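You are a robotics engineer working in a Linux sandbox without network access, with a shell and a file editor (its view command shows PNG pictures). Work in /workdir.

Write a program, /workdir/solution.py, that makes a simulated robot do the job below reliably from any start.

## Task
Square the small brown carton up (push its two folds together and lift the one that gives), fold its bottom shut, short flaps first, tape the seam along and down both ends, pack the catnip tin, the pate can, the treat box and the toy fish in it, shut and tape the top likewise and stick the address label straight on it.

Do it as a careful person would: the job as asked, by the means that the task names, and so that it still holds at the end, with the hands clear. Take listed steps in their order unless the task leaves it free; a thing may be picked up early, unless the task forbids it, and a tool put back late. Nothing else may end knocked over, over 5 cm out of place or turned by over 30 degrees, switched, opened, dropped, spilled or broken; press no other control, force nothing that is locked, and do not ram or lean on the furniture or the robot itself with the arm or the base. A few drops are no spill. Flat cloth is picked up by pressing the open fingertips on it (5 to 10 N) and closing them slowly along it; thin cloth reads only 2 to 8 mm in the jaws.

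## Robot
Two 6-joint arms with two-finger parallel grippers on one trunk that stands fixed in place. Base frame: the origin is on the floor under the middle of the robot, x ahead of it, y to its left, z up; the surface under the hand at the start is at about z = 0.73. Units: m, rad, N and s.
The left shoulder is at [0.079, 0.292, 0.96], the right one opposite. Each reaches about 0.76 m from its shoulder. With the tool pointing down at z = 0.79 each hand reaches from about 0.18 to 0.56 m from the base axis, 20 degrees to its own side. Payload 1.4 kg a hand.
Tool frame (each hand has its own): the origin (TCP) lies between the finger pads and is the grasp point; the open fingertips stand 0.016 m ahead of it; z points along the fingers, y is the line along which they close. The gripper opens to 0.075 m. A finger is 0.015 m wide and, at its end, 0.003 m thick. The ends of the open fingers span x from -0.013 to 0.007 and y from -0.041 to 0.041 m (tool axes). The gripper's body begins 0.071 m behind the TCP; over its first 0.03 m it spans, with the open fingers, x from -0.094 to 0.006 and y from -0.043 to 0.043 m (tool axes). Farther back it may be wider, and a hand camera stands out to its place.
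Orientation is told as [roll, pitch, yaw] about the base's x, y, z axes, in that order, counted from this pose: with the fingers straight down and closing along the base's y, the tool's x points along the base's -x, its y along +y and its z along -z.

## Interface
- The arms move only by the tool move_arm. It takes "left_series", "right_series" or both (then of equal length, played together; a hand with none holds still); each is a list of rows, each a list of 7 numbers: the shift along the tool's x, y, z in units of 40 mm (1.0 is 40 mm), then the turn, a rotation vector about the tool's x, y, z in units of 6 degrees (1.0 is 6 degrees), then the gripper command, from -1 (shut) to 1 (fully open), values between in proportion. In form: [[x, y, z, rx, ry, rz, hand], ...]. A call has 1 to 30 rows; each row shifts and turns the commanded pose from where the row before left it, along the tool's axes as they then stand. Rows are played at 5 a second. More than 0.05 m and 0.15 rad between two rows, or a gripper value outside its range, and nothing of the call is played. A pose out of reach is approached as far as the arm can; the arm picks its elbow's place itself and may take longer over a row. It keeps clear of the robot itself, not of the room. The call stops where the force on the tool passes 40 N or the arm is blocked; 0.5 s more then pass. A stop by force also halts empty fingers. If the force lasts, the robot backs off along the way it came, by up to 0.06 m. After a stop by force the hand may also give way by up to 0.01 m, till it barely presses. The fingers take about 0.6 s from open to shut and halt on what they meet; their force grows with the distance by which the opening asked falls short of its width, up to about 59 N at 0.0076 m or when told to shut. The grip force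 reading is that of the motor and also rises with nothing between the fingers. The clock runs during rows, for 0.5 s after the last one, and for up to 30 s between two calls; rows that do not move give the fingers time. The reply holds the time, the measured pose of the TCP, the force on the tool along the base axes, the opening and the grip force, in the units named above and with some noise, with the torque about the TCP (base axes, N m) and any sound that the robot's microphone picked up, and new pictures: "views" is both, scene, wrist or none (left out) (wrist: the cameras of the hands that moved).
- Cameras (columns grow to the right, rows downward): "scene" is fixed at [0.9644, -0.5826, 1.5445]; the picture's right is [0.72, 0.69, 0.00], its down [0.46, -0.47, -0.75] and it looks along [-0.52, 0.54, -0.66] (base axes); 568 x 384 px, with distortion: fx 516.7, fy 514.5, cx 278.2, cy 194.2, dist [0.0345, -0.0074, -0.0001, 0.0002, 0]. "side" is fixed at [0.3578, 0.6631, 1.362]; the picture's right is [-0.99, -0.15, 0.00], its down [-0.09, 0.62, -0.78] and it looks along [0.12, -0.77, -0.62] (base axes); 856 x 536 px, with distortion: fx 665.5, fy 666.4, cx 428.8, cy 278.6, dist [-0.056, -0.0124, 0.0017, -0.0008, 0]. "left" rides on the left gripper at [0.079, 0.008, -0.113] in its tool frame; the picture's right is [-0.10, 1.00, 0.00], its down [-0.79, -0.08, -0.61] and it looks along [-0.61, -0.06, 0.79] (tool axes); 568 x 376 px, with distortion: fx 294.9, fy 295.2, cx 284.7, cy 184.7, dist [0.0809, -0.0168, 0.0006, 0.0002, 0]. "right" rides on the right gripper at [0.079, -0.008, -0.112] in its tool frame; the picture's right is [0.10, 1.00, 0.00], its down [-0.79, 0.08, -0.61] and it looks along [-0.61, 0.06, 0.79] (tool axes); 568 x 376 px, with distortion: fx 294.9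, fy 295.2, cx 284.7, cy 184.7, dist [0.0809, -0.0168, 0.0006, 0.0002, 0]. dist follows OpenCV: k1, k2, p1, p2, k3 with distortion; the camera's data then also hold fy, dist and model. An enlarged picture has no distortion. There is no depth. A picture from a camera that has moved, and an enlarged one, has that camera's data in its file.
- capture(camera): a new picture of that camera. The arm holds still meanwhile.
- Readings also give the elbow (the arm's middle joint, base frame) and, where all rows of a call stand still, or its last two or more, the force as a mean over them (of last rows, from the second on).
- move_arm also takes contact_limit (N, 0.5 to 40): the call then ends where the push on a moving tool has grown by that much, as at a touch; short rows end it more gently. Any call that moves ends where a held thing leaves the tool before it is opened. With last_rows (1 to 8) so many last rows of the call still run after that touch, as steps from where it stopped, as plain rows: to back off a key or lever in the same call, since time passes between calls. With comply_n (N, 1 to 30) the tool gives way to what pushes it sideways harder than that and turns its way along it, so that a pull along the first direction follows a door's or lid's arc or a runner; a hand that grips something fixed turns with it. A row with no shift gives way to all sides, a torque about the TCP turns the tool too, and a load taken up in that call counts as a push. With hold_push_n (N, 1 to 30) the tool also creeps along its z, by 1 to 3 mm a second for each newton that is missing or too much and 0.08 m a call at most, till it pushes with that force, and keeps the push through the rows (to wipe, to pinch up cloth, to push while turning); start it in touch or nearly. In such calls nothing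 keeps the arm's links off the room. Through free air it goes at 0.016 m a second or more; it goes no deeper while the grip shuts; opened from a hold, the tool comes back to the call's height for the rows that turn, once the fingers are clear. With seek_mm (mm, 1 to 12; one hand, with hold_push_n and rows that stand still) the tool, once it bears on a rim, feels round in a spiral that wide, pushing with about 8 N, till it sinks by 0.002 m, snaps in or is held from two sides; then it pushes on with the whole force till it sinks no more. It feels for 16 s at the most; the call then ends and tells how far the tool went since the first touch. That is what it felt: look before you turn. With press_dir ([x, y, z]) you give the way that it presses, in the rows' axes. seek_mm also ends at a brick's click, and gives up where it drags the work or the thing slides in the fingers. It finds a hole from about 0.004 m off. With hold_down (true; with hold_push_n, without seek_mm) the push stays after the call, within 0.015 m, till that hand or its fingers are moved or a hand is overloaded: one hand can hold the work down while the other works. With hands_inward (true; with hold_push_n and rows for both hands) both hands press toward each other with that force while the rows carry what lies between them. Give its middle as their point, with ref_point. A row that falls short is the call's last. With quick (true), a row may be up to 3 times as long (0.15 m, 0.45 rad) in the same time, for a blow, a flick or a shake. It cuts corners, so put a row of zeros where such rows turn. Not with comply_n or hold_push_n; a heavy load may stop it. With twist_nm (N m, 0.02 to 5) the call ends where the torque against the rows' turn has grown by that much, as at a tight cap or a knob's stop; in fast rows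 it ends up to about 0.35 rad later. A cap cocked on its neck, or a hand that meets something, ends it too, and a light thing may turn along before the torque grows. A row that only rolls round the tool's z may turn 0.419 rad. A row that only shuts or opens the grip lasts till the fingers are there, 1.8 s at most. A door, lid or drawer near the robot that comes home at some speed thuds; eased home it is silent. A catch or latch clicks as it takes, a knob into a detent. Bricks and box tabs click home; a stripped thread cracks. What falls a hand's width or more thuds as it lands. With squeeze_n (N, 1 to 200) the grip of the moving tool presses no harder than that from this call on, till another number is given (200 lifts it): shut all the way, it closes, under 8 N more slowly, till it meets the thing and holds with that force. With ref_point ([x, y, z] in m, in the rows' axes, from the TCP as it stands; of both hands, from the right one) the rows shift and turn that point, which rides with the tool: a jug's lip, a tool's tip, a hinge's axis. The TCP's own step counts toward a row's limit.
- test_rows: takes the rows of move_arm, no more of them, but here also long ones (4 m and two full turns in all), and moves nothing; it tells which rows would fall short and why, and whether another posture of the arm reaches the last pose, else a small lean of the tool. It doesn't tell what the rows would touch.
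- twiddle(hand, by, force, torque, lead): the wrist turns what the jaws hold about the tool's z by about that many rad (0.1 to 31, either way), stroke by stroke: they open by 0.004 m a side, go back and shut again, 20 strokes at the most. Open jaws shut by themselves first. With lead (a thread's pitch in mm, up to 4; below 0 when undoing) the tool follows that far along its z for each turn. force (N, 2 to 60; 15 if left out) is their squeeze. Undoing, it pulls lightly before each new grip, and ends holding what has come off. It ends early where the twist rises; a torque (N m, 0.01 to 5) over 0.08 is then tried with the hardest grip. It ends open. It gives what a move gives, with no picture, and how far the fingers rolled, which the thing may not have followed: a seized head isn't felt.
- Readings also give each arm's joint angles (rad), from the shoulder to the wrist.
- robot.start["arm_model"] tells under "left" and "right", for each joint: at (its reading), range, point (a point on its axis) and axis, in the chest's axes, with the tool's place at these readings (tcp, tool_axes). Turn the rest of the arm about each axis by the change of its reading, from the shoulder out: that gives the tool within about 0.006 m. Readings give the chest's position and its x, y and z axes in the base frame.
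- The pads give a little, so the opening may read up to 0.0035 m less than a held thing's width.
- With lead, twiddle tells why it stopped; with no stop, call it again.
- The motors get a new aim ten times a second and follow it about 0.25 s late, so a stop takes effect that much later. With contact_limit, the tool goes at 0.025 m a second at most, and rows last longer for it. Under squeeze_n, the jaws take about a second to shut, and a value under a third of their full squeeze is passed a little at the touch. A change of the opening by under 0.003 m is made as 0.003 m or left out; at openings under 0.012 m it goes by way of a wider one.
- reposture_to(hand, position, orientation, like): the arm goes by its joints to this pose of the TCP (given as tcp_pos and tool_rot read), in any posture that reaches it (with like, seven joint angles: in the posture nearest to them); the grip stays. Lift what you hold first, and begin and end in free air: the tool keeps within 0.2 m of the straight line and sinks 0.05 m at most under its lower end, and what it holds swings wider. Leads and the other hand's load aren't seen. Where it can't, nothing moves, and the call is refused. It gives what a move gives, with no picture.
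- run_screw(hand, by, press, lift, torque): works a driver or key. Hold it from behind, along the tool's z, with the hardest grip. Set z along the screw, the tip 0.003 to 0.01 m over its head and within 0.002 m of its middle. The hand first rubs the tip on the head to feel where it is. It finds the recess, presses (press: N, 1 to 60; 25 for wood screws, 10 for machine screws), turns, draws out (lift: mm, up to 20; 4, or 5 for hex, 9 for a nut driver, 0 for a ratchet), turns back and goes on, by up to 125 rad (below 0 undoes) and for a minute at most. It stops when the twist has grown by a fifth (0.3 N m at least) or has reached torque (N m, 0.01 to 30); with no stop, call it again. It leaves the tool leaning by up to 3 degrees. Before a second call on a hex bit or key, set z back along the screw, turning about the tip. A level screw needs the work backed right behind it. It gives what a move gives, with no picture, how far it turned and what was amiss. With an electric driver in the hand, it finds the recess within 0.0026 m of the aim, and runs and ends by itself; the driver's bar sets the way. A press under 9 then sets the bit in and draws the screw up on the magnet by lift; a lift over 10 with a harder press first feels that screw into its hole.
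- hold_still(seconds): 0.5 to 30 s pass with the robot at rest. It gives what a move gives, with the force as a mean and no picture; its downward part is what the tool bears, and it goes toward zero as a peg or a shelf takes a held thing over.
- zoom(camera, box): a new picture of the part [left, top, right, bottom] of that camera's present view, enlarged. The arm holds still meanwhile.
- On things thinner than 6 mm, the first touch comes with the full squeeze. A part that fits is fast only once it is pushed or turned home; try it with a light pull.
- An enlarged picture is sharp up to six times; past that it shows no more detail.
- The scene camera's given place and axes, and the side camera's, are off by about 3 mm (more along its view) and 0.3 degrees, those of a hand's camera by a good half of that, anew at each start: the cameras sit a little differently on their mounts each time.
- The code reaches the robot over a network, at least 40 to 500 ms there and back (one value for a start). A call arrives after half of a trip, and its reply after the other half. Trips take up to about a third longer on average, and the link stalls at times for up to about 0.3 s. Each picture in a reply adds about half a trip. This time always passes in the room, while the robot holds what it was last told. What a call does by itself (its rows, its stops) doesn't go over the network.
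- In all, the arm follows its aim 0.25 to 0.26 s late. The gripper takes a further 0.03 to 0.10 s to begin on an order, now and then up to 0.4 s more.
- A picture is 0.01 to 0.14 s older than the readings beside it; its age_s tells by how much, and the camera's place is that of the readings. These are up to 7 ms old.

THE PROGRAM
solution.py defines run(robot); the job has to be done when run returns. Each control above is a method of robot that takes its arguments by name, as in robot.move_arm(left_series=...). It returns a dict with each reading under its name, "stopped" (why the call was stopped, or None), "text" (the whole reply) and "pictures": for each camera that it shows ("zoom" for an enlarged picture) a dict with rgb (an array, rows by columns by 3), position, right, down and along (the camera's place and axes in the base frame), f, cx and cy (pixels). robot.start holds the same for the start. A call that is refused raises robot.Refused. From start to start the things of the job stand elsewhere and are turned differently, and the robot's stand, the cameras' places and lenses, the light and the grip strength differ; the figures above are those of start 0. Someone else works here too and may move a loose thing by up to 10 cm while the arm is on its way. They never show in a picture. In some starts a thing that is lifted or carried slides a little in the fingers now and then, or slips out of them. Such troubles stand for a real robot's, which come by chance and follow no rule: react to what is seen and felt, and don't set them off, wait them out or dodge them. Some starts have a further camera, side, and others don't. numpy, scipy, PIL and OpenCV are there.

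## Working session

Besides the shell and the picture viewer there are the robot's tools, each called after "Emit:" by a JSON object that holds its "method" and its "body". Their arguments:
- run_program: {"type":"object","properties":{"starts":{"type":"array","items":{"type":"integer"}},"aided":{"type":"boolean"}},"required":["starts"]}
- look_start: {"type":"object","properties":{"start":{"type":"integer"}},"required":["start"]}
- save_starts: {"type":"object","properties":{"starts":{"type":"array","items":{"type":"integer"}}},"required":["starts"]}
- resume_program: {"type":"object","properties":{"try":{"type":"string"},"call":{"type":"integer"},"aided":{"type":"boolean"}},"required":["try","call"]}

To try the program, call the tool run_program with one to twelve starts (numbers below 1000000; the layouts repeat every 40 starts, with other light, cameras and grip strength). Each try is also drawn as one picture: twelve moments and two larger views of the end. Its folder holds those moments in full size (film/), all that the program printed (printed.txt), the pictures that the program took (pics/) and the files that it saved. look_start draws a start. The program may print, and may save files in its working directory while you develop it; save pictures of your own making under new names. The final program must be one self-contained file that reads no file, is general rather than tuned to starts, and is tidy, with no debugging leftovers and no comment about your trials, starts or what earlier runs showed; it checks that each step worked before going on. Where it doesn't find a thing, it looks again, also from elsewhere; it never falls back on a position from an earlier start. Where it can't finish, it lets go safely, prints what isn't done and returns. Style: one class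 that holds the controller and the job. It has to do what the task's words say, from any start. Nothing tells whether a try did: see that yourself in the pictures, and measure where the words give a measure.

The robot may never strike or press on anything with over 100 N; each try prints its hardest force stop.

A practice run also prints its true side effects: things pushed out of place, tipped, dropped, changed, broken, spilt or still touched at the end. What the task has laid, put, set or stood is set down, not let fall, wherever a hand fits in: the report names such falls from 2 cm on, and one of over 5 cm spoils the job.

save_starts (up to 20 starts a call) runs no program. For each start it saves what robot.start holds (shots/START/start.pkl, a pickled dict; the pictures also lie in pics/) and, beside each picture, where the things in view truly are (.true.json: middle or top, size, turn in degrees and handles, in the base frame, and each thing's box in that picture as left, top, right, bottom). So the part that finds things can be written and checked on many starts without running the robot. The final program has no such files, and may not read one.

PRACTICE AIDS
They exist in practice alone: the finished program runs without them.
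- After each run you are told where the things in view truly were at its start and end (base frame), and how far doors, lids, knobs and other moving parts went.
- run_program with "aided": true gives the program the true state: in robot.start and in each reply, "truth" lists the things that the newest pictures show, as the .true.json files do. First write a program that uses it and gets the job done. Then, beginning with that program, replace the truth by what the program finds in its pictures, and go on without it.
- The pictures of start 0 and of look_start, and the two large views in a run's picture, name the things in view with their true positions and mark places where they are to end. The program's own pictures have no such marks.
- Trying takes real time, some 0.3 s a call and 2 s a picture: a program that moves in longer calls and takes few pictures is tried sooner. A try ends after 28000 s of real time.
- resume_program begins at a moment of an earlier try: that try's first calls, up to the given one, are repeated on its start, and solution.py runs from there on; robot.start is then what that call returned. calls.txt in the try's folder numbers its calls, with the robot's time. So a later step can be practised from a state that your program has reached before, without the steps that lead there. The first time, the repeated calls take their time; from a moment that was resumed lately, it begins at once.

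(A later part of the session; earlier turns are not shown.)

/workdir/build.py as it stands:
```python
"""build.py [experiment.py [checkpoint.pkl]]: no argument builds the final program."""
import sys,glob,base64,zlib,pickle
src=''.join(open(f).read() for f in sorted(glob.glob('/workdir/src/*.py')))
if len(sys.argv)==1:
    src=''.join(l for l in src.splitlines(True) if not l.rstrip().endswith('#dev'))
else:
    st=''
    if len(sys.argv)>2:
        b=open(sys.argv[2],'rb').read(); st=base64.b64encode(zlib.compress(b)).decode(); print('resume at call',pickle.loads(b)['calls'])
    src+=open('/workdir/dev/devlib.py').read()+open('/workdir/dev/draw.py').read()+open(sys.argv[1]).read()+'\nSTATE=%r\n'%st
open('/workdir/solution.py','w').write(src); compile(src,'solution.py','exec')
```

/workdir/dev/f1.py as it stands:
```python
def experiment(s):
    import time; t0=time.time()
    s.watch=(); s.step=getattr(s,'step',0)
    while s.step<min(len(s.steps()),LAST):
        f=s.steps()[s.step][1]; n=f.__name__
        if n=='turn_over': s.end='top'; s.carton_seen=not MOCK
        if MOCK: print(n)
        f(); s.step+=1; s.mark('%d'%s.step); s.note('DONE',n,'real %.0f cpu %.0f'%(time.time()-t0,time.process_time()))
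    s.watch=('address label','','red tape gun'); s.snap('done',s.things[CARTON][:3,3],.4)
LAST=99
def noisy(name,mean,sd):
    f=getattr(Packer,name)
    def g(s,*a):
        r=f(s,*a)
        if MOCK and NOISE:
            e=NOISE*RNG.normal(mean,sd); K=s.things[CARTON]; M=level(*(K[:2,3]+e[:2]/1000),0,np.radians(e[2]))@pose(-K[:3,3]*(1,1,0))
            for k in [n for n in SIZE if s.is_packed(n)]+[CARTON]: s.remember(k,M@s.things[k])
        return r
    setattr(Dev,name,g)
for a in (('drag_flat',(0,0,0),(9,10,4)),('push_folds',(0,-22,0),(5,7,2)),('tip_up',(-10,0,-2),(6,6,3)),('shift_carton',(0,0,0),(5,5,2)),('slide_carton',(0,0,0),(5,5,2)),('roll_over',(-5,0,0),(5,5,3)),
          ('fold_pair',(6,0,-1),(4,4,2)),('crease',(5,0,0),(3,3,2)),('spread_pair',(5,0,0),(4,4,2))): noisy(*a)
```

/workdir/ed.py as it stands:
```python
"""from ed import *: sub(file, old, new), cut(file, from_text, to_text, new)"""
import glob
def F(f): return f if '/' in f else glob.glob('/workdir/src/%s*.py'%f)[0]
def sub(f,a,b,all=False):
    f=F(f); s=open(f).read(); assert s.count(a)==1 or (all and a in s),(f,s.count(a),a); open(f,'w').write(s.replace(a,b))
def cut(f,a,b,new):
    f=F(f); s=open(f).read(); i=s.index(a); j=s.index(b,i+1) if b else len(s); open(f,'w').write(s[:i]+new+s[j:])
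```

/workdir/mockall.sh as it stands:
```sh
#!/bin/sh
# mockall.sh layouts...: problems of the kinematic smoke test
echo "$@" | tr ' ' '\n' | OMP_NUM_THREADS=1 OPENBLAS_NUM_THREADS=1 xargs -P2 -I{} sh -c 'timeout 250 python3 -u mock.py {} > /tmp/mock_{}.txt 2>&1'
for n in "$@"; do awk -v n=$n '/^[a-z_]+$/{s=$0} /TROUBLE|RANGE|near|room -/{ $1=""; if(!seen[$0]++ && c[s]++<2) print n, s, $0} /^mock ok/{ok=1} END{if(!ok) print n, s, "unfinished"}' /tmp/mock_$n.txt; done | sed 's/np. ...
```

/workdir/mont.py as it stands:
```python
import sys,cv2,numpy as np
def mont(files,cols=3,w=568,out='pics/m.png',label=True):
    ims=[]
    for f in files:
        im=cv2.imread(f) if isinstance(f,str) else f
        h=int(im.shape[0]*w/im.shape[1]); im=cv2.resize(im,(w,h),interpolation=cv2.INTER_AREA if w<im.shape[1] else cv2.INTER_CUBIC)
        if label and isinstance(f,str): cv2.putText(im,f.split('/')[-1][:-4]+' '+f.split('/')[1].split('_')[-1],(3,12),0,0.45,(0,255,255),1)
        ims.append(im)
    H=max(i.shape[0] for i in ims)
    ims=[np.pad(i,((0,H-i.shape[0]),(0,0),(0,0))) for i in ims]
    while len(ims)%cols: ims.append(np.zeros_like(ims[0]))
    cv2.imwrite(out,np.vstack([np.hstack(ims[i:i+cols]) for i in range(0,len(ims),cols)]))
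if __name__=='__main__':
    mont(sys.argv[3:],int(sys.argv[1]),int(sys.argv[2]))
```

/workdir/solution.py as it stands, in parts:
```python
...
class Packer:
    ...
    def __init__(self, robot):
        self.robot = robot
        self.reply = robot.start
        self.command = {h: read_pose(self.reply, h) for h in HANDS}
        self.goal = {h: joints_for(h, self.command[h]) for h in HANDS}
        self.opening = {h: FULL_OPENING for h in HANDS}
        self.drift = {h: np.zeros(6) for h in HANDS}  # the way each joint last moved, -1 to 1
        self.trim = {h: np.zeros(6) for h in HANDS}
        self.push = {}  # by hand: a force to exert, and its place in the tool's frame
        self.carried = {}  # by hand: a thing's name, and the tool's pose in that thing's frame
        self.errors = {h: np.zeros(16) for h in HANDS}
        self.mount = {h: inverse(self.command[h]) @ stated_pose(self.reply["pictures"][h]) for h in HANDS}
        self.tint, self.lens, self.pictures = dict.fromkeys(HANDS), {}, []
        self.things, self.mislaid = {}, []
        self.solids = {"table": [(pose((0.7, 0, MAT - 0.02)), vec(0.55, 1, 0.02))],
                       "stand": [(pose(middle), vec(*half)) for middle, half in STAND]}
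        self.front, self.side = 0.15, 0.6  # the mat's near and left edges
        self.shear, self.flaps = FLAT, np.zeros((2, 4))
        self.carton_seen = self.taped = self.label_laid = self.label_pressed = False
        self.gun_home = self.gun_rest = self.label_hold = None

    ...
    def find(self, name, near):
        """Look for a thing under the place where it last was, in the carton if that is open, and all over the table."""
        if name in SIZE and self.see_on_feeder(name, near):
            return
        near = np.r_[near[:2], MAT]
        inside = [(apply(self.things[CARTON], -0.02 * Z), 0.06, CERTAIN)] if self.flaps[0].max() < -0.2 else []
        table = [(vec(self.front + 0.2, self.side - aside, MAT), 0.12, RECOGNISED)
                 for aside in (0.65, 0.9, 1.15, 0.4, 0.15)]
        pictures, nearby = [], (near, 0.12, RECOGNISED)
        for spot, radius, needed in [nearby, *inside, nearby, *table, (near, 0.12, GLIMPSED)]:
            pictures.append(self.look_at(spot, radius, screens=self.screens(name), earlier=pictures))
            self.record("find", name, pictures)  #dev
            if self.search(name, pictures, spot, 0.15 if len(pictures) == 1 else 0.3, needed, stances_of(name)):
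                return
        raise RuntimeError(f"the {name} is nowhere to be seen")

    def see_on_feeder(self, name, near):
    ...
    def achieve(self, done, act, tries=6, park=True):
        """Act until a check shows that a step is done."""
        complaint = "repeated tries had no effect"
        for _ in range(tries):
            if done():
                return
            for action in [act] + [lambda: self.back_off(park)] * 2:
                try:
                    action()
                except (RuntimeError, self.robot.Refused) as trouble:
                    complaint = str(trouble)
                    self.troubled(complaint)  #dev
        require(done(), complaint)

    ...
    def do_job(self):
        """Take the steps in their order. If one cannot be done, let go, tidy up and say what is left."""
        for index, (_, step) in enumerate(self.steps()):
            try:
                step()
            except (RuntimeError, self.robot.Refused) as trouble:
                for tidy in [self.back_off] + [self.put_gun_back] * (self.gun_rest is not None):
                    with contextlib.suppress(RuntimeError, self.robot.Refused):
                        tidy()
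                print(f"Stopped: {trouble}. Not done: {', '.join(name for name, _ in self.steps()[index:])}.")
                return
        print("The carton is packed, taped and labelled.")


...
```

Emit:
{"method": "run_program", "body": {"starts": [92,3,20,34]}}

```text
start 92: the program ran to its end; ended at 760 s after 237 calls; force stops 0; side effects: craft tape gun is still touched; picture: runs/076_start92/film.png
truly, at the start (base frame, m): small brown carton middle [0.447, 0.195, 0.734], turned -74.0 degrees; catnip tin middle [0.365, -0.11, 0.75], turned -66.0 degrees; small brown carton inside top [0.404, 0.183, 0.81], turned -74.0 degrees; pate can middle [0.395, -0.232, 0.747], turned -44.0 degrees; treat box middle [0.522, -0.13, 0.748], turned -167.0 degrees; toy fish middle [0.527, -0.244, 0.743], turned 27.0 degrees; address label middle [0.623, -0.12, 0.807], turned -98.0 degrees; small brown carton left bottom flap middle [0.357, 0.201, 0.74], turned to 0.0 degrees (shut 90.0, open 0.0); small brown carton front bottom flap middle [0.361, 0.171, 0.734], turned to 0.0 degrees (shut 90.0, open 0.0); small brown carton left wall middle [0.438, 0.224, 0.74], turned to 2.0 degrees (shut 90.0, open 0.0); small brown carton back bottom flap middle [0.402, 0.027, 0.743], turned to 0.0 degrees (shut 90.0, open 0.0); small brown carton back wall middle [0.488, 0.051, 0.743], turned to 178.0 degrees (shut 90.0, open 0.0); small brown carton right bottom flap middle [0.414, -0.001, 0.736], turned to -0.0 degrees (shut 90.0, open 0.0); small brown carton left top flap middle [0.52, 0.247, 0.74], turned to 0.0 degrees (shut 90.0, open 0.0); small brown carton front top flap middle [0.532, 0.219, 0.734], turned to 0.0 degrees (shut 90.0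, open 0.0); small brown carton right wall middle [0.496, 0.022, 0.736], turned to 2.0 degrees (shut 90.0, open 0.0)
truly, at the end (base frame, m): small brown carton middle [0.447, 0.195, 0.734], turned -74.0 degrees; catnip tin middle [0.384, -0.367, 0.748], turned -66.0 degrees; small brown carton inside top [0.404, 0.183, 0.81], turned -74.0 degrees; pate can middle [0.381, -0.459, 0.745], turned -44.0 degrees; treat box middle [0.477, -0.424, 0.746], turned -174.0 degrees; toy fish middle [0.385, -0.543, 0.741], turned -3.0 degrees; address label middle [0.623, -0.12, 0.807], turned -98.0 degrees; red tape gun middle [0.648, 0.092, 0.933], turned -81.0 degrees; small brown carton back top flap middle [0.573, 0.075, 0.743], turned to 0.0 degrees (shut 90.0, open 0.0); small brown carton right top flap middle [0.578, 0.045, 0.736], turned to -0.0 degrees (shut 90.0, open 0.0); small brown carton front top flap middle [0.532, 0.219, 0.734], turned to 0.0 degrees (shut 90.0, open 0.0); small brown carton left top flap middle [0.52, 0.247, 0.74], turned to 0.0 degrees (shut 90.0, open 0.0); small brown carton back wall middle [0.488, 0.051, 0.743], turned to 178.0 degrees (shut 90.0, open 0.0); carton leaflet middle [0.923, 0.074, 0.865], turned -71.0 degrees; small brown carton left wall middle [0.438, 0.224, 0.74], turned to 2.0 degrees (shut 90.0, open 0.0); label feeder middle [0.649, -0.123, 0.769], turned -98.0 degrees
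truly, parts that move: small brown carton left bottom flap turns from 90 (shut) to 0 (open) degrees: 0 at the start, 0 to 0 on the way, 0 at the end; small brown carton front bottom flap turns from 90 (shut) to 0 (open) degrees: 0 at the start, 0 to 0 on the way, 0 at the end; small brown carton left wall turns from 90 (shut) to 0 (open) degrees: 2 at the start, 2 to 2 on the way, 2 at the end; small brown carton back bottom flap turns from 90 (shut) to 0 (open) degrees: 0 at the start, 0 to 0 on the way, 0 at the end; small brown carton back wall turns from 90 (shut) to 0 (open) degrees: 178 at the start, 178 to 178 on the way, 178 at the end; small brown carton right bottom flap turns from 90 (shut) to 0 (open) degrees: -0 at the start, -0 to -0 on the way, -0 at the end; small brown carton left top flap turns from 90 (shut) to 0 (open) degrees: 0 at the start, 0 to 0 on the way, 0 at the end; small brown carton front top flap turns from 90 (shut) to 0 (open) degrees: 0 at the start, 0 to 0 on the way, 0 at the end

start 3: the program ran to its end; ended at 869 s after 376 calls; force stops 0; side effects: craft tape gun is still touched; picture: runs/076_start3/film.png
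truly, at the start (base frame, m): small brown carton middle [0.465, 0.194, 0.734], turned -53.0 degrees; catnip tin middle [0.339, -0.003, 0.75], turned 161.0 degrees; small brown carton inside top [0.429, 0.167, 0.81], turned -53.0 degrees; pate can middle [0.265, -0.176, 0.747], turned -85.0 degrees; treat box middle [0.436, -0.09, 0.748], turned -20.0 degrees; toy fish middle [0.292, -0.073, 0.743], turned 175.0 degrees; address label middle [0.565, -0.157, 0.807], turned -119.0 degrees; small brown carton left bottom flap middle [0.379, 0.167, 0.74], turned to 0.0 degrees (shut 90.0, open 0.0); small brown carton back bottom flap middle [0.483, 0.021, 0.743], turned to 0.0 degrees (shut 90.0, open 0.0); small brown carton right bottom flap middle [0.504, -0.001, 0.736], turned to -0.0 degrees (shut 90.0, open 0.0); small brown carton front bottom flap middle [0.394, 0.141, 0.734], turned to 0.0 degrees (shut 90.0, open 0.0); small brown carton left wall middle [0.447, 0.218, 0.74], turned to 2.0 degrees (shut 90.0, open 0.0); label feeder middle [0.588, -0.17, 0.769], turned -119.0 degrees; small brown carton back wall middle [0.554, 0.073, 0.743], turned to 178.0 degrees (shut 90.0, open 0.0); small brown carton right wall middle [0.573, 0.049, 0.736], turned to 2.0 degrees (shut 90.0, open 0.0); small brown carton left top flap middle [0.515, 0.269, 0.74], turned to 0.0 degrees (shut 90.0, open 0.0)
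truly, at the end (base frame, m): small brown carton middle [0.462, 0.191, 0.734], turned -56.0 degrees; catnip tin middle [0.435, -0.456, 0.748], turned 161.0 degrees; small brown carton inside top [0.425, 0.165, 0.81], turned -56.0 degrees; pate can middle [0.345, -0.457, 0.745], turned -84.0 degrees; treat box middle [0.317, -0.543, 0.746], turned -106.0 degrees; toy fish middle [0.343, -0.368, 0.741], turned 177.0 degrees; address label middle [0.565, -0.157, 0.807], turned -119.0 degrees; red tape gun middle [0.485, -0.036, 1.157], turned -80.0 degrees; label feeder middle [0.588, -0.17, 0.769], turned -119.0 degrees; small brown carton back bottom flap middle [0.473, 0.017, 0.743], turned to 0.1 degrees (shut 90.0, open 0.0); small brown carton right bottom flap middle [0.493, -0.006, 0.737], turned to 0.2 degrees (shut 90.0, open 0.0); small brown carton back wall middle [0.547, 0.067, 0.743], turned to 178.0 degrees (shut 90.0, open 0.0); small brown carton right wall middle [0.564, 0.042, 0.736], turned to 2.0 degrees (shut 90.0, open 0.0); small brown carton front bottom flap middle [0.389, 0.141, 0.734], turned to 0.1 degrees (shut 90.0, open 0.0)
truly, parts that move: small brown carton left bottom flap turns from 90 (shut) to 0 (open) degrees: 0 at the start, 0 to 0.1 on the way, 0.1 at the end; small brown carton back bottom flap turns from 90 (shut) to 0 (open) degrees: 0 at the start, 0 to 0.1 on the way, 0.1 at the end; small brown carton right bottom flap turns from 90 (shut) to 0 (open) degrees: -0 at the start, -0 to 0.2 on the way, 0.2 at the end; small brown carton front bottom flap turns from 90 (shut) to 0 (open) degrees: 0 at the start, 0 to 0.1 on the way, 0.1 at the end; small brown carton left wall turns from 90 (shut) to 0 (open) degrees: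 2 at the start, 2 to 2 on the way, 2 at the end; small brown carton back wall turns from 90 (shut) to 0 (open) degrees: 178 at the start, 178 to 178 on the way, 178 at the end; small brown carton right wall turns from 90 (shut) to 0 (open) degrees: 2 at the start, 2 to 2 on the way, 2 at the end; small brown carton left top flap turns from 90 (shut) to 0 (open) degrees: 0 at the start, 0 to 0 on the way, 0 at the end

start 20: the program ran to its end; ended at 1617 s after 392 calls; force stops 0; side effects: craft tape gun on the floor; picture: runs/076_start20/film.png
truly, at the start (base frame, m): small brown carton middle [0.301, 0.184, 0.734], turned -80.0 degrees; catnip tin middle [0.26, -0.151, 0.75], turned -131.0 degrees; small brown carton inside top [0.258, 0.176, 0.81], turned -80.0 degrees; pate can middle [0.26, -0.269, 0.747], turned 75.0 degrees; treat box middle [0.569, -0.071, 0.748], turned 145.0 degrees; toy fish middle [0.351, -0.153, 0.743], turned -139.0 degrees; address label middle [0.513, -0.205, 0.807], turned -112.0 degrees; small brown carton left wall middle [0.296, 0.213, 0.74], turned to 2.0 degrees (shut 90.0, open 0.0); small brown carton left top flap middle [0.38, 0.228, 0.74], turned to 0.0 degrees (shut 90.0, open 0.0); small brown carton front top flap middle [0.389, 0.199, 0.734], turned to 0.0 degrees (shut 90.0, open 0.0); small brown carton left bottom flap middle [0.213, 0.199, 0.74], turned to 0.0 degrees (shut 90.0, open 0.0); small brown carton front bottom flap middle [0.214, 0.168, 0.734], turned to 0.0 degrees (shut 90.0, open 0.0); small brown carton back wall middle [0.327, 0.036, 0.743], turned to 178.0 degrees (shut 90.0, open 0.0); small brown carton back top flap middle [0.415, 0.051, 0.743], turned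 to 0.0 degrees (shut 90.0, open 0.0); red tape gun middle [0.41, 0.392, 0.761], turned -2.0 degrees; small brown carton right wall middle [0.333, 0.006, 0.736], turned to 2.0 degrees (shut 90.0, open 0.0)
truly, at the end (base frame, m): small brown carton middle [0.301, 0.184, 0.734], turned -80.0 degrees; catnip tin middle [0.354, -0.453, 0.748], turned -131.0 degrees; small brown carton inside top [0.258, 0.176, 0.81], turned -80.0 degrees; pate can middle [0.25, -0.365, 0.745], turned 68.0 degrees; treat box middle [0.357, -0.544, 0.746], turned 87.0 degrees; toy fish middle [0.357, -0.364, 0.741], turned -168.0 degrees; address label middle [0.513, -0.205, 0.807], turned -112.0 degrees; small brown carton left top flap middle [0.38, 0.228, 0.74], turned to -0.0 degrees (shut 90.0, open 0.0); small brown carton left wall middle [0.296, 0.213, 0.74], turned to 2.0 degrees (shut 90.0, open 0.0); small brown carton front top flap middle [0.389, 0.199, 0.734], turned to 0.0 degrees (shut 90.0, open 0.0); small brown carton left bottom flap middle [0.213, 0.198, 0.74], turned to 0.0 degrees (shut 90.0, open 0.0); small brown carton front bottom flap middle [0.214, 0.168, 0.734], turned to -0.0 degrees (shut 90.0, open 0.0); small brown carton back top flap middle [0.415, 0.051, 0.743], turned to 0.0 degrees (shut 90.0, open 0.0); small brown carton back wall middle [0.327, 0.036, 0.743], turned to 178.0 degrees (shut 90.0, open 0.0); small brown carton right top flap middle [0.416, 0.021, 0.736], turned to -0.0 degrees (shut 90.0, open 0.0); small brown carton back bottom flap middle [0.24, 0.021, 0.743], turned to 0.0 degrees (shut 90.0, open 0.0)
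truly, parts that move: small brown carton left wall turns from 90 (shut) to 0 (open) degrees: 2 at the start, 2 to 2 on the way, 2 at the end; small brown carton left top flap turns from 90 (shut) to 0 (open) degrees: 0 at the start, 0 to 0 on the way, -0 at the end; small brown carton front top flap turns from 90 (shut) to 0 (open) degrees: 0 at the start, 0 to 0 on the way, 0 at the end; small brown carton left bottom flap turns from 90 (shut) to 0 (open) degrees: 0 at the start, 0 to 0 on the way, 0 at the end; small brown carton front bottom flap turns from 90 (shut) to 0 (open) degrees: 0 at the start, 0 to 0 on the way, -0 at the end; small brown carton back wall turns from 90 (shut) to 0 (open) degrees: 178 at the start, 178 to 178 on the way, 178 at the end; small brown carton back top flap turns from 90 (shut) to 0 (open) degrees: 0 at the start, 0 to 0 on the way, 0 at the end; small brown carton right wall turns from 90 (shut) to 0 (open) degrees: 2 at the start, 2 to 2 on the way, 2 at the end

start 34: the program ran to its end; ended at 611 s after 263 calls; force stops 0; side effects: craft tape gun is still touched; picture: runs/076_start34/film.png
truly, at the start (base frame, m): small brown carton middle [0.345, 0.102, 0.734], turned -70.0 degrees; catnip tin middle [0.319, -0.245, 0.75], turned 113.0 degrees; small brown carton inside top [0.303, 0.087, 0.81], turned -70.0 degrees; pate can middle [0.317, -0.368, 0.747], turned -159.0 degrees; treat box middle [0.401, -0.243, 0.748], turned 14.0 degrees; toy fish middle [0.425, -0.336, 0.743], turned 177.0 degrees; address label middle [0.526, -0.238, 0.807], turned -96.0 degrees; small brown carton left wall middle [0.335, 0.13, 0.74], turned to 2.0 degrees (shut 90.0, open 0.0); small brown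 carton left bottom flap middle [0.255, 0.102, 0.74], turned to 0.0 degrees (shut 90.0, open 0.0); small brown carton front bottom flap middle [0.261, 0.072, 0.734], turned to 0.0 degrees (shut 90.0, open 0.0); small brown carton back wall middle [0.395, -0.039, 0.743], turned to 178.0 degrees (shut 90.0, open 0.0); small brown carton left top flap middle [0.415, 0.159, 0.74], turned to 0.0 degrees (shut 90.0, open 0.0); small brown carton back bottom flap middle [0.311, -0.069, 0.743], turned to 0.0 degrees (shut 90.0, open 0.0); small brown carton front top flap middle [0.429, 0.132, 0.734], turned to 0.0 degrees (shut 90.0, open 0.0); small brown carton right wall middle [0.405, -0.068, 0.736], turned to 2.0 degrees (shut 90.0, open 0.0); small brown carton right bottom flap middle [0.325, -0.096, 0.736], turned to -0.0 degrees (shut 90.0, open 0.0)
truly, at the end (base frame, m): small brown carton middle [0.345, 0.101, 0.734], turned -70.0 degrees; catnip tin middle [0.372, -0.451, 0.748], turned 142.0 degrees; small brown carton inside top [0.303, 0.086, 0.81], turned -70.0 degrees; pate can middle [0.317, -0.368, 0.747], turned -159.0 degrees; treat box middle [0.285, -0.517, 0.746], turned -43.0 degrees; toy fish middle [0.437, -0.398, 0.743], turned 122.0 degrees; address label middle [0.526, -0.238, 0.807], turned -96.0 degrees; red tape gun middle [0.487, -0.022, 1.139], turned -89.0 degrees; small brown carton back top flap middle [0.479, -0.01, 0.743], turned to 0.0 degrees (shut 90.0, open 0.0); small brown carton back wall middle [0.396, -0.04, 0.743], turned to 178.0 degrees (shut 90.0, open 0.0); label feeder middle [0.552, -0.24, 0.769], turned -96.0 degrees; small brown carton front top flap middle [0.429, 0.131, 0.734], turned to 0.0 degrees (shut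 90.0, open 0.0); small brown carton left top flap middle [0.415, 0.158, 0.74], turned to 0.0 degrees (shut 90.0, open 0.0); small brown carton left wall middle [0.335, 0.129, 0.74], turned to 2.0 degrees (shut 90.0, open 0.0); small brown carton back bottom flap middle [0.312, -0.07, 0.743], turned to 0.0 degrees (shut 90.0, open 0.0)
truly, parts that move: small brown carton left wall turns from 90 (shut) to 0 (open) degrees: 2 at the start, 2 to 2 on the way, 2 at the end; small brown carton left bottom flap turns from 90 (shut) to 0 (open) degrees: 0 at the start, 0 to 0 on the way, 0 at the end; small brown carton front bottom flap turns from 90 (shut) to 0 (open) degrees: 0 at the start, 0 to 0.1 on the way, 0.1 at the end; small brown carton back wall turns from 90 (shut) to 0 (open) degrees: 178 at the start, 178 to 178 on the way, 178 at the end; small brown carton left top flap turns from 90 (shut) to 0 (open) degrees: 0 at the start, 0 to 0 on the way, 0 at the end; small brown carton back bottom flap turns from 90 (shut) to 0 (open) degrees: 0 at the start, 0 to 0 on the way, 0 at the end; small brown carton front top flap turns from 90 (shut) to 0 (open) degrees: 0 at the start, 0 to 0 on the way, 0 at the end; small brown carton right wall turns from 90 (shut) to 0 (open) degrees: 2 at the start, 2 to 2 on the way, 2 at the end
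```

```bash
cd /workdir && for n in 92 34; do echo == $n; sed -n '/SETUP/,$p' runs/076_start$n/notes.txt | grep -v "SNAP\|stance" | head -34 | cut -c1-175; done
```

```text
== 92
[136 275s] SETUP 1 [0.419 0.461] -12 22
[139 284s] see tape gun 0.67 [0.348 0.568] -75 
[146 295s] pick pass right 0.63 [0.442 0.077 1.175] [-0.462  0.831 -0.309]
[155 318s] pass left tip [0.473 0.031 1.154] err mm [-0.  -2.8 -5.9] deg [0.8 0.4 0.1] F [-2.6, 3.0, -3.7] open 0.0219
[155 318s] pass right tip [ 0.451 -0.068  1.148] err mm [-0.5  0.6  0.4] deg [0.2 0.1 0.5] F [4.5, -1.0, 1.7] open 0.075
[158 322s] both left tip [0.474 0.032 1.155] err mm [ 0.6 -1.9 -4.6] deg [0.8 0.3 0.4] F [-0.3, 3.6, -3.7] open 0.0219
[158 322s] both right tip [ 0.451 -0.067  1.146] err mm [-1.3  1.7 -1.3] deg [0.1 0.3 0.3] F [1.0, -2.3, 0.2] open 0.0499
[162 333s] pick pass left 1 [ 0.55  -0.027  0.917] [ 0.978  0.1   -0.182]
[171 353s] pass left tip [ 0.551 -0.046  0.934] err mm [-2.1  1.1  0.8] deg [-0.   0.3 -0.2] F [-4.4, 1.7, -0.2] open 0.0749
[171 353s] pass right tip [ 0.523 -0.054  1.061] err mm [2.9 0.9 0.4] deg [-0.3 -0.6 -0.1] F [1.1, -0.4, -5.4] open 0.0499
[174 357s] both left tip [ 0.549 -0.05   0.939] err mm [-3.7 -2.8  5.1] deg [-0.8 -0.2 -0.8] F [-3.1, 1.9, 0.2] open 0.0526
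[174 357s] both right tip [ 0.525 -0.056  1.062] err mm [ 4.8 -0.6  1.4] deg [-0.4 -1.1 -0.9] F [0.3, -0.2, -6.7] open 0.0499
[188 388s] see tape gun 0.44 [0.446 0.422] -51 EDGE
[190 396s] see tape gun 0.4 [0.672 0.439] -61 
[192 411s] see tape gun 0.38 [ 0.317 -0.263] 0 EDGE
[194 436s] see tape gun 0.28 [ 0.32  -0.162] -96 EDGE
[197 470s] see tape gun 0.24 [ 0.34  -0.629] 90 
[200 504s] see tape gun 0.43 [0.715 0.008] -118 EDGE
[202 532s] see tape gun 0.33 [0.328 0.536] -95 EDGE
[205 569s] see tape gun 0.33 [0.388 0.293] -163 EDGE
[205 569s] TROUBLE setup: the tape gun is nowhere to be seen find < attempt < find < experiment
[208 595s] pick gun 0.49 [False, 0.15]
[213 604s] see tape gun 0.22 [0.447 0.499] -8 
[215 611s] see tape gun 0.42 [0.48  0.406] -50 EDGE
[217 618s] see tape gun 0.37 [0.671 0.433] -62 
[219 633s] see tape gun 0.4 [ 0.643 -0.264] 180 EDGE
[221 659s] see tape gun 0.31 [ 0.322 -0.139] -96 EDGE
[224 696s] see tape gun 0.22 [ 0.48  -0.544] 97 EDGE
[227 730s] see tape gun 0.48 [0.732 0.022] -120 EDGE
[228 758s] TROUBLE the tape gun is not where it was require < pick_up < take_gun < carry < achieve
[229 758s] pick left -17.11 [0.01, -0.6, False]
[229 758s] TROUBLE the left arm has no room for its next move require < pick < right_gun < carry < achieve
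[230 758s] pick left -17.11 [0.01, -0.6, False]
[230 758s] TROUBLE the left arm has no room for its next move require < pick < right_gun < carry < achieve
== 34
[100 225s] SETUP 1 [0.425 0.304] -2 43
[103 234s] see tape gun 0.68 [0.274 0.433] -88 
[111 247s] pick pass right 0.71 [0.442 0.077 1.175] [-0.462  0.831 -0.309]
[120 271s] pass left tip [0.473 0.032 1.161] err mm [-0.8 -1.8  1. ] deg [-0.5 -0.1 -0.2] F [-1.9, 3.0, -3.7] open 0.0218
[120 271s] pass right tip [ 0.452 -0.068  1.145] err mm [-0.1  0.8 -2.8] deg [0.1 0.5 0.1] F [4.5, -1.1, 1.0] open 0.075
[124 276s] both left tip [0.472 0.031 1.161] err mm [-1.1 -2.7  1.2] deg [-0.4 -0.1 -0.5] F [-1.1, 4.1, -3.6] open 0.0218
[124 276s] both right tip [ 0.454 -0.068  1.145] err mm [ 1.8  0.3 -2.9] deg [ 0.1  0.1 -0.3] F [3.2, -1.1, 0.8] open 0.0538
[128 289s] pick pass left 1 [ 0.55  -0.027  0.917] [ 0.978  0.1   -0.182]
[137 310s] pass left tip [ 0.554 -0.042  0.934] err mm [0.9 5.2 0.9] deg [-0.2  0.2  0.4] F [-5.9, 2.6, 0.1] open 0.075
[137 310s] pass right tip [ 0.521 -0.062  1.059] err mm [ 0.6 -6.5 -1.5] deg [-1.9 -0.2 -0.8] F [-0.9, -1.1, -2.5] open 0.0538
[140 317s] both left tip [ 0.549 -0.047  0.936] err mm [-4.  -0.3  2.3] deg [-0.7  0.8 -1. ] F [-2.5, 1.5, 0.8] open 0.0218
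[140 317s] both right tip [ 0.525 -0.064  1.06 ] err mm [ 4.3 -8.7  0.2] deg [-2.2 -1.1 -1.7] F [0.7, -2.5, -2.1] open 0.0538
[154 350s] see tape gun 0.62 [0.43  0.299] 2 EDGE
[154 350s] pick left 0.91 [0.03, 0, False]
[156 357s] see tape gun 0.53 [0.424 0.302] 1 EDGE
[163 369s] pick pass right 1 [ 0.55  -0.027  0.917] [ 0.978  0.1   -0.182]
[170 387s] pass left tip [ 0.556 -0.048  0.942] err mm [1.6 0.2 1.1] deg [-0.1 -0.5 -0. ] F [-6.4, 2.1, -4.0] open 0.0218
[170 387s] pass right tip [ 0.517 -0.054  1.059] err mm [-3.3  1.3 -1.6] deg [-0.3  0.1  0.2] F [-3.8, -1.0, -2.6] open 0.0748
[173 392s] both left tip [ 0.556 -0.049  0.942] err mm [ 1.6 -0.7  0.3] deg [ 0.  -0.6  0.1] F [-2.3, 0.5, -2.5] open 0.0218
[173 392s] both right tip [ 0.521 -0.053  1.062] err mm [0.  2.7 2.2] deg [-0.5 -0.8  1.1] F [-1.6, 0.8, 0.0] open 0.0505
[176 401s] pick pass left 0.71 [0.442 0.077 1.175] [-0.462  0.831 -0.309]
[186 432s] pass left tip [0.473 0.033 1.156] err mm [-0.3 -1.1 -3.7] deg [0.3 0.1 0.2] F [-2.5, 2.1, -0.8] open 0.075
[186 432s] pass right tip [ 0.453 -0.069  1.152] err mm [ 1.3 -0.4  4.5] deg [ 0.8 -0.5 -0.4] F [-1.9, 0.2, -4.4] open 0.0498
[189 438s] both left tip [0.473 0.032 1.163] err mm [-0.1 -1.4  2.8] deg [-3.7 -0.7 -1.1] F [-1.9, 1.7, 0.3] open 0.0218
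[189 438s] both right tip [ 0.451 -0.069  1.16 ] err mm [-1.1  0.2 12.1] deg [3.2 0.1 0.5] F [-1.5, 0.9, -4.5] open 0.0498
[198 457s] see tape gun 0.54 [0.275 0.416] -86 
[198 457s] pick gun 0.7 [False, 0.15]
[201 466s] see tape gun 0.57 [0.277 0.403] -85 
[216 488s] see tape gun 0.61 [0.274 0.437] -88 
[216 488s] RIGHTED 1
[216 488s] SETUP 3 [0.482 0.266] -78 19
[219 498s] see tape gun 0.68 [0.274 0.436] -88 
[226 509s] pick pass right 0.71 [0.442 0.077 1.175] [-0.462  0.831 -0.309]
[234 532s] pass left tip [0.473 0.033 1.162] err mm [-0.3 -1.1  1.9] deg [-0.2  0.1 -0. ] F [-2.8, 2.3, -3.9] open 0.0218
```

```bash
cd /workdir && for n in 3 20 34; do echo == $n; sed -n '/SETUP/,$p' runs/076_start$n/notes.txt | grep "SETUP\|TROUBLE\|RIGHTED\|TEXT\|both\|see tape" | sed 's/tip.*open//' | head -32 | cut -c1-130 | tr '\n' ';' | sed 's/ [0-9]*s\]/]/g'; echo; done; python3 mont.py 4 380 $(ls runs/076_start92/s0*pass* | head -2) $(ls runs/076_start34/s0*pass* | head -6)
```

```text
== 3
[115] SETUP 1 [0.255 0.194] 88 20;[118] see tape gun 0.7 [0.216 0.551] -58 ;[135] both left  0.022;[135] both right  0.0536;[149] TROUBLE setup: the jaws have missed the tape gun require < pass_gun < experiment;[164] both left  0.022;[164] both right  0.0536;[173] RIGHTED 1;[173] SETUP 2 [0.474 0.385] -177 29;[175] see tape gun 0.67 [0.214 0.553] -57 ;[192] both left  0.022;[192] both right  0.0497;[206] both left  0.0338;[206] both right  0.0497;[220] see tape gun 0.59 [0.472 0.385] -179 EDGE;[222] see tape gun 0.49 [0.476 0.389] -177 EDGE;[244] TROUBLE the jaws have missed the tape gun require < pass_gun < right_gun < carry < achieve;[246] TEXT stopped in row 21 (left hand): the held thing left the tool; the commanded pose is now the measured one;[247] TROUBLE the tape gun is not in the hand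 check_hold < send < send < travel < reach < put_down < back_off < achieve;[250] see tape gun 0.7 [0.583 0.387] -67 ;[256] see tape gun 0.65 [0.588 0.386] -68 ;[270] see tape gun 0.67 [0.216 0.548] -57 ;[270] RIGHTED 2;[270] SETUP 3 [0.482 0.431] -48 2;[272] see tape gun 0.67 [0.217 0.549] -57 ;[288] both left  0.022;[288] both right  0.0536;[302] TROUBLE setup: the jaws have missed the tape gun require < pass_gun < experiment;[315] both left  0.022;[315] both right  0.0536;[324] RIGHTED 3;[324] SETUP 1 [0.307 0.418] 15 24;
== 20
[108] SETUP 1 [0.401 0.376] -37 33;[111] see tape gun 0.63 [0.256 0.511] -70 ;[130] both left  0.0218;[130] both right  0.0538;[145] TROUBLE setup: the jaws have missed the tape gun require < pass_gun < experiment;[160] both left  0.0218;[160] both right  0.0538;[169] RIGHTED 1;[169] SETUP 3 [0.311 0.434] -35 9;[171] see tape gun 0.66 [0.253 0.517] -69 ;[189] both left  0.0218;[189] both right  0.054;[200] both left  0.0337;[200] both right  0.0498;[213] see tape gun 0.65 [0.319 0.433] -34 EDGE;[215] see tape gun 0.46 [0.322 0.427] -34 EDGE;[217] see tape gun 0.55 [0.319 0.435] -36 EDGE;[233] both left  0.0337;[233] both right  0.0538;[248] TROUBLE the jaws do not get round the tape gun require < pass_gun < right_gun < carry < achieve;[259] both left  0.0553;[259] both right  0.0536;[267] RIGHTED 3;[267] SETUP 2 [0.46  0.227] 95 3;[272] see tape gun 0.22 [0.257 0.533] -73 ;[275] see tape gun 0.6 [0.305 0.343] 142 EDGE;[275] TROUBLE setup: the tape gun is not where it was require < pick_up < take_gun < experiment;[283] see tape gun 0.22 [0.283 0.347] 125 EDGE;[284] TEXT stopped in row 18 (left hand): the arm was blocked; the commanded pose is now the measured one;[284] TROUBLE a move did not finish: stopped in row 18 (left hand): the arm was blocked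; the commanded pose is now the measur;[287] TEXT heard: thud;[291] see tape gun 0.01 [0.305 0.322] 157 EDGE;
== 34
[100] SETUP 1 [0.425 0.304] -2 43;[103] see tape gun 0.68 [0.274 0.433] -88 ;[124] both left  0.0218;[124] both right  0.0538;[140] both left  0.0218;[140] both right  0.0538;[154] see tape gun 0.62 [0.43  0.299] 2 EDGE;[156] see tape gun 0.53 [0.424 0.302] 1 EDGE;[173] both left  0.0218;[173] both right  0.0505;[189] both left  0.0218;[189] both right  0.0498;[198] see tape gun 0.54 [0.275 0.416] -86 ;[201] see tape gun 0.57 [0.277 0.403] -85 ;[216] see tape gun 0.61 [0.274 0.437] -88 ;[216] RIGHTED 1;[216] SETUP 3 [0.482 0.266] -78 19;[219] see tape gun 0.68 [0.274 0.436] -88 ;[237] both left  0.0218;[237] both right  0.0538;[250] TROUBLE setup: the jaws have missed the tape gun require < pass_gun < experiment;
```

View /workdir/pics/m.png

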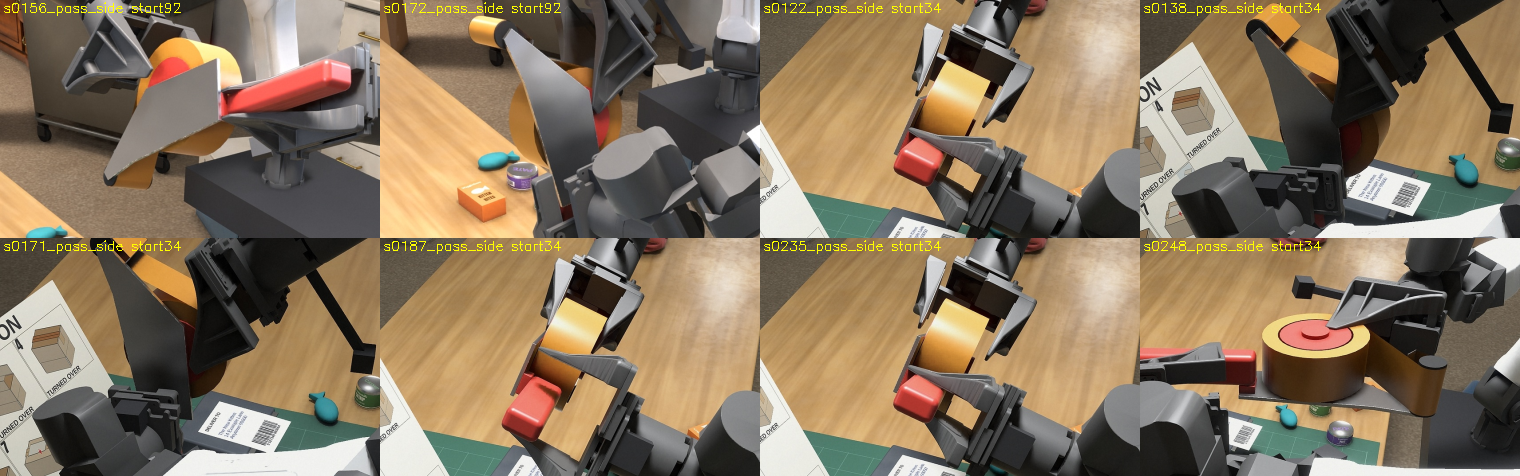

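```bash
cd /workdir && cp -r src dev/src_076_handover && rm -r src && cp -r dev/src_075b src && grep -n "0.45)\]" src/00_head.py
python3 build.py; grep -h TROUBLE runs/071*/notes.txt runs/073*/notes.txt runs/075*/notes.txt | sed 's/^\[[^]]*\] TROUBLE //; s/ require <//; s/ check_hold <//' | cut -c1-110 | sed 's/catnip tin\|pate can\|treat box\|toy fish/GOOD/' | sort | uniq -c | sort -rn; cat w/v1.py
```

```text
126:                      ((12, 55), (0, 1), 205, 0.45)],
      6 the tape gun is nowhere to be seen find < attempt < find < see < attempt < see < pick_up < take_gun < carry < 
      6 the GOOD is not in the hand send < send < travel < reach < put_down < set_aside < achieve
      5 the right arm has no room for its next move pick < rake < set_aside < achieve
      4 the GOOD is not where it was pick_up < set_aside < achieve
      3 the GOOD is not where it was pick_up < stow < achieve
      2 the tape gun is not where it was pick_up < take_gun < carry < achieve
      2 the GOOD is not in the hand send < send < travel < reach < stow < achieve
      1 the tape gun is nowhere to be seen find < attempt < find < back_off < achieve
      1 the tape gun is not where it was pick_up < take_gun < raise_gun < tape_seam < achieve
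      1 the tape gun is not in the hand send < send < travel < reach < raise_gun < tape_seam < achieve
      1 the right arm has no room for its next move pick < shut_long_flaps < tape_seam < achieve
      1 the carton stands in the way of the label take_label < lay_label < achieve
      1 the GOOD is not in the hand send < send < stay < settle < reach < put_down < set_aside < achieve
      1 the GOOD is not in the hand send < send < stay < look < views < see_carton < attempt < see_carton < stow
import sys,glob,os,cv2,numpy as np
sys.path.insert(0,'.')
from mont import mont
run=sys.argv[1]
tiles=[]
for d in sorted(glob.glob(f'runs/{run}_start*')):
    fs=sorted(glob.glob(d+'/pics/*_left.png'))
    seq=''.join(os.path.basename(f)[4].upper() for f in sorted(glob.glob(d+'/pics/*.png')) if not os.path.basename(f).startswith('000'))
    print(d[-7:],seq.replace('LR','.'))
    last=None
    for f in fs:
        im=cv2.imread(f); h=cv2.cvtColor(im,cv2.COLOR_BGR2HSV)[20:200,340:568]
        m=(h[...,0]>84)&(h[...,0]<100)&(h[...,1]>130)&(h[...,2]>110)
        if m.sum()>120: last=f
    print(last)
    im=cv2.imread(last)[0:220,320:568].copy()
    cv2.putText(im,d.split('_')[-1]+' '+os.path.basename(last)[:3],(3,212),0,0.45,(0,255,255),1)
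    tiles.append(im)
mont(tiles,4,400)
```

```bash
cd /workdir && cat src/85_label.py
```

```text
    # ------------------------------------------------------------ the label

    def laying_plan(self, hand, skew, flip, least=-np.inf):
        """How easily a hand lays the label on a long flap; its pitch, the place, and how the other hand presses."""
        boxes, helper, styles = self.boxes(LABEL, *SIZE), OTHER[hand], {}
        seam = self.things[CARTON] @ SEAM
        places = [seam @ level(0, side * LABEL_ASIDE, 0, yaw) for side in (-1, 1) for yaw in (0, np.pi)]
        self.opening = {h: 0.0 for h in HANDS}

        def rate(floor, pitch, index):
            floor, laid = max(least, floor), places[index] @ label_grasp(skew, pitch, flip)
            drawn = shifted(laid, 0.015 * Z - LABEL_DRAW * places[index][:3, 0])
            ease = self.ease(hand, [*hovering(shifted(laid, 0.015 * Z)), drawn], boxes, least=floor)
            if ease <= floor:
                return ease
            arms = [self.balls(hand, self.posture(hand, T)) for T in (laid, shifted(laid, 0.018 * Z), drawn)]
            rating, styles[pitch, index] = self.best(
                lambda low, *p: self.ease(helper, dabs(places[index], LABEL_HOLDS[::2], *p)[::3], boxes, arms,
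                                          max(floor, low)),
                (0.3, 0.5, 0.7, 0.9), np.arange(0, 6.2, 0.3), (0, 0.8, -0.8, 1.6, -1.6), enough=0.7)
            return min(ease, rating)

        ease, (pitch, index) = self.best(rate, (0.45, 0.6), range(4), enough=0.55)
        return ease, pitch, inverse(self.things[CARTON]) @ places[index], styles.get((pitch, index))

    def take_label(self):
        """Pinch the end of the label that overhangs the feeder, and lift it off."""
        if not self.label_waits():
            self.find(FEEDER, self.things[FEEDER][:3, 3])
        label, boxes = self.things[LABEL], self.boxes(LABEL)

        def plan(pitch, skew, flip):
            T = shifted(label @ label_grasp(skew, pitch, flip), -0.003 * Z)
            return [shifted(T, -0.04 * heading(yaw_of(label) + skew)), T, shifted(T, 0.09 * Z)]

        def rate(least, pitch, skew, flip, hand):
            self.opening[hand] = 0.05
            ease = self.ease(hand, plan(pitch, skew, flip), boxes, least=least)
            return ease if ease <= least else min(ease, self.laying_plan(hand, skew, flip, least)[0])

        ease, (*picks, hand) = self.best(rate, (0.15, 0.3, 0.45, 0.6), (0, 0.3, -0.3, 0.6, -0.6, 0.9, -0.9), (1, -1),
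                                         (RIGHT, LEFT), enough=0.5)
        self.note("pick", "label", round(ease, 2), picks, hand)  #dev
        if ease < 0.45 and self.things[CARTON][1, 3] < 0.11:
            self.slide_carton(shifted(self.things[CARTON], (0.14 - self.things[CARTON][1, 3]) * Y))
            raise RuntimeError("the carton stands in the way of the label")
        require(ease > 0, "no arm can take the label")
        self.label_hold = hand, *picks[1:], *self.laying_plan(hand, *picks[1:])[1:]
        self.opening[hand] = 0.05
        before, on, above = plan(*picks)
        self.reach(hand, before, 0.003)
        self.move(0.03, **{hand: on})
        require(norm(self.lag(hand)) < 0.012, "the fingers do not get round the label")
        self.settle(hand, within=0.003, tries=2)
        self.snap("take", label[:3, 3], .25); self.err("take", hand)  #dev
        self.grip(**{hand: 0.0})
        self.carried[hand] = LABEL, label_grasp(picks[1], 0, picks[2])
        del self.solids[LABEL]
        self.move(0.05, **{hand: above})

    def lay_label(self):
        """Lay the label down from its far end, and hold it there while the finger is drawn from under it."""
        if not self.carried:
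            self.see_carton()
            self.take_label()
        self.see_carton()
        hand, skew, flip, pitch, place, style = self.label_hold
        helper, place = OTHER[hand], self.things[CARTON] @ place
        laid = place @ label_grasp(skew, pitch, flip)
        arc = [shifted(laid, 0.1 * place[:3, :3] @ vec(1 - np.cos(slope), 0, np.sin(slope)))
               for slope in np.linspace(pitch + 0.15, 0, 5)]
        self.note("pick", "lay", pitch, place[:3, 3], style)  #dev
        self.reach(hand, shifted(arc[0], 0.03 * Z), 0.0015)
        self.snap("hang", place[:3, 3], .3)  #dev
        self.move(0.04, **{hand: arc})
        self.snap("laid", place[:3, 3], .3); self.err("laid", hand)  #dev
        holding = dabs(place, LABEL_HOLDS, *style)
        self.reach(helper, shifted(holding[0], 0.03 * Z))
        self.move(0.05, **{helper: holding[:-1]})
        self.snap("held", place[:3, 3], .3); self.err("held", *HANDS)  #dev
        del self.carried[hand]
        self.opening[hand] = 0.014
        drawn = shifted(laid, 0.003 * Z - LABEL_DRAW * place[:3, 0])
        self.move(0.015, **{hand: [shifted(laid, 0.005 * Z), drawn, shifted(drawn, 0.012 * Z)]})
        self.snap("out", place[:3, 3], .3); self.err("out", hand)  #dev
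        self.move(0.06, **{helper: holding[-1]})
        self.things[LABEL], self.label_laid = place, True

    def smooth_label(self):
        """Press all of the label on."""
        place, boxes = self.things[LABEL], self.boxes(CARTON, LABEL, *SIZE)
        spots = list(itertools.product((-0.043, -0.015, 0.015, 0.043), (-0.022, 0.022)))
        self.opening = {h: 0.0 for h in HANDS}
        ease, (*style, hand) = self.best(
            lambda least, *p: self.ease(p[-1], dabs(place, spots, *p[:-1])[::3], boxes, least=least),
            (0.3, 0.5, 0.7), np.arange(0, 6.2, 0.4), (0,), HANDS, enough=0.7)
        require(ease > 0, "no arm can press the label on")
        way = dabs(place, spots, *style)
        self.reach(hand, shifted(way[0], 0.02 * Z))
        self.move(0.06, **{hand: way})
        self.label_pressed = True

    def stick_label(self):
        self.achieve(lambda: self.label_laid and (self.see_label() or not self.label_waits()), self.lay_label)
        self.achieve(lambda: self.label_pressed, self.smooth_label)
        require(self.see_label(), "the label has come off")
        askew = np.degrees(abs(wrap(yaw_of(self.things[LABEL]) - yaw_of(self.things[CARTON]), np.pi)))
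        require(askew < 8, f"the label is {askew:.0f} degrees askew")
```

```bash
cd /workdir && python3 - <<'EOF'
from ed import *
sub('65','''        raise RuntimeError(f"the {name} is nowhere to be seen")
''','''        self.vain_searches += 1
        raise (RuntimeError if self.vain_searches < 3 else LookupError)(f"the {name} is nowhere to be seen")
''')
sub('50','''        self.things, self.mislaid = {}, []
''','''        self.things, self.mislaid, self.vain_searches = {}, [], 0
''')
sub('90','''        """Act until a check shows that a step is done."""
''','''        """Act until a check shows that a step is done. A RuntimeError or a refusal is worth another try."""
''')
sub('90','''                step()
            except (RuntimeError, self.robot.Refused) as trouble:
''','''                step()
            except Exception as trouble:
''')
sub('90','''contextlib.suppress(RuntimeError, self.robot.Refused):
                        tidy()''','''contextlib.suppress(Exception):
                        tidy()''')
EOF
python3 build.py dev/f1.py && NOISE=1 sh mockall.sh 5 19 && python3 build.py && awk 'length>120{print FILENAME": "FNR}' solution.py; grep -n "#dev\|self.note\|self.snap\|open(\|pickle\|truth\|MOCK" solution.py; python3 -m pyflakes solution.py 2>&1 | head; wc -l solution.py; python3 - <<'EOF'
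import cv2,glob
from mont import mont
T=[]
for d in sorted(glob.glob('runs/075_start*')):
    if d.endswith(('92','93')): continue
    f=sorted(glob.glob(d+'/s*done*'))[-1]; T.append(f)
mont(T,4,390)
EOF
```

```text
5 tape_end  travel left room -0.00458574907474767
5 tape_end  travel left room -0.003852452207868229
5 stick_label  near {'arms': 0}
19 tape_end  travel left room -0.007257528747445993
19 tape_end  travel left room -0.00654169328190958
19 stick_label  near {'arms': 1}
python3.13: No module named pyflakes
2569 solution.py
```

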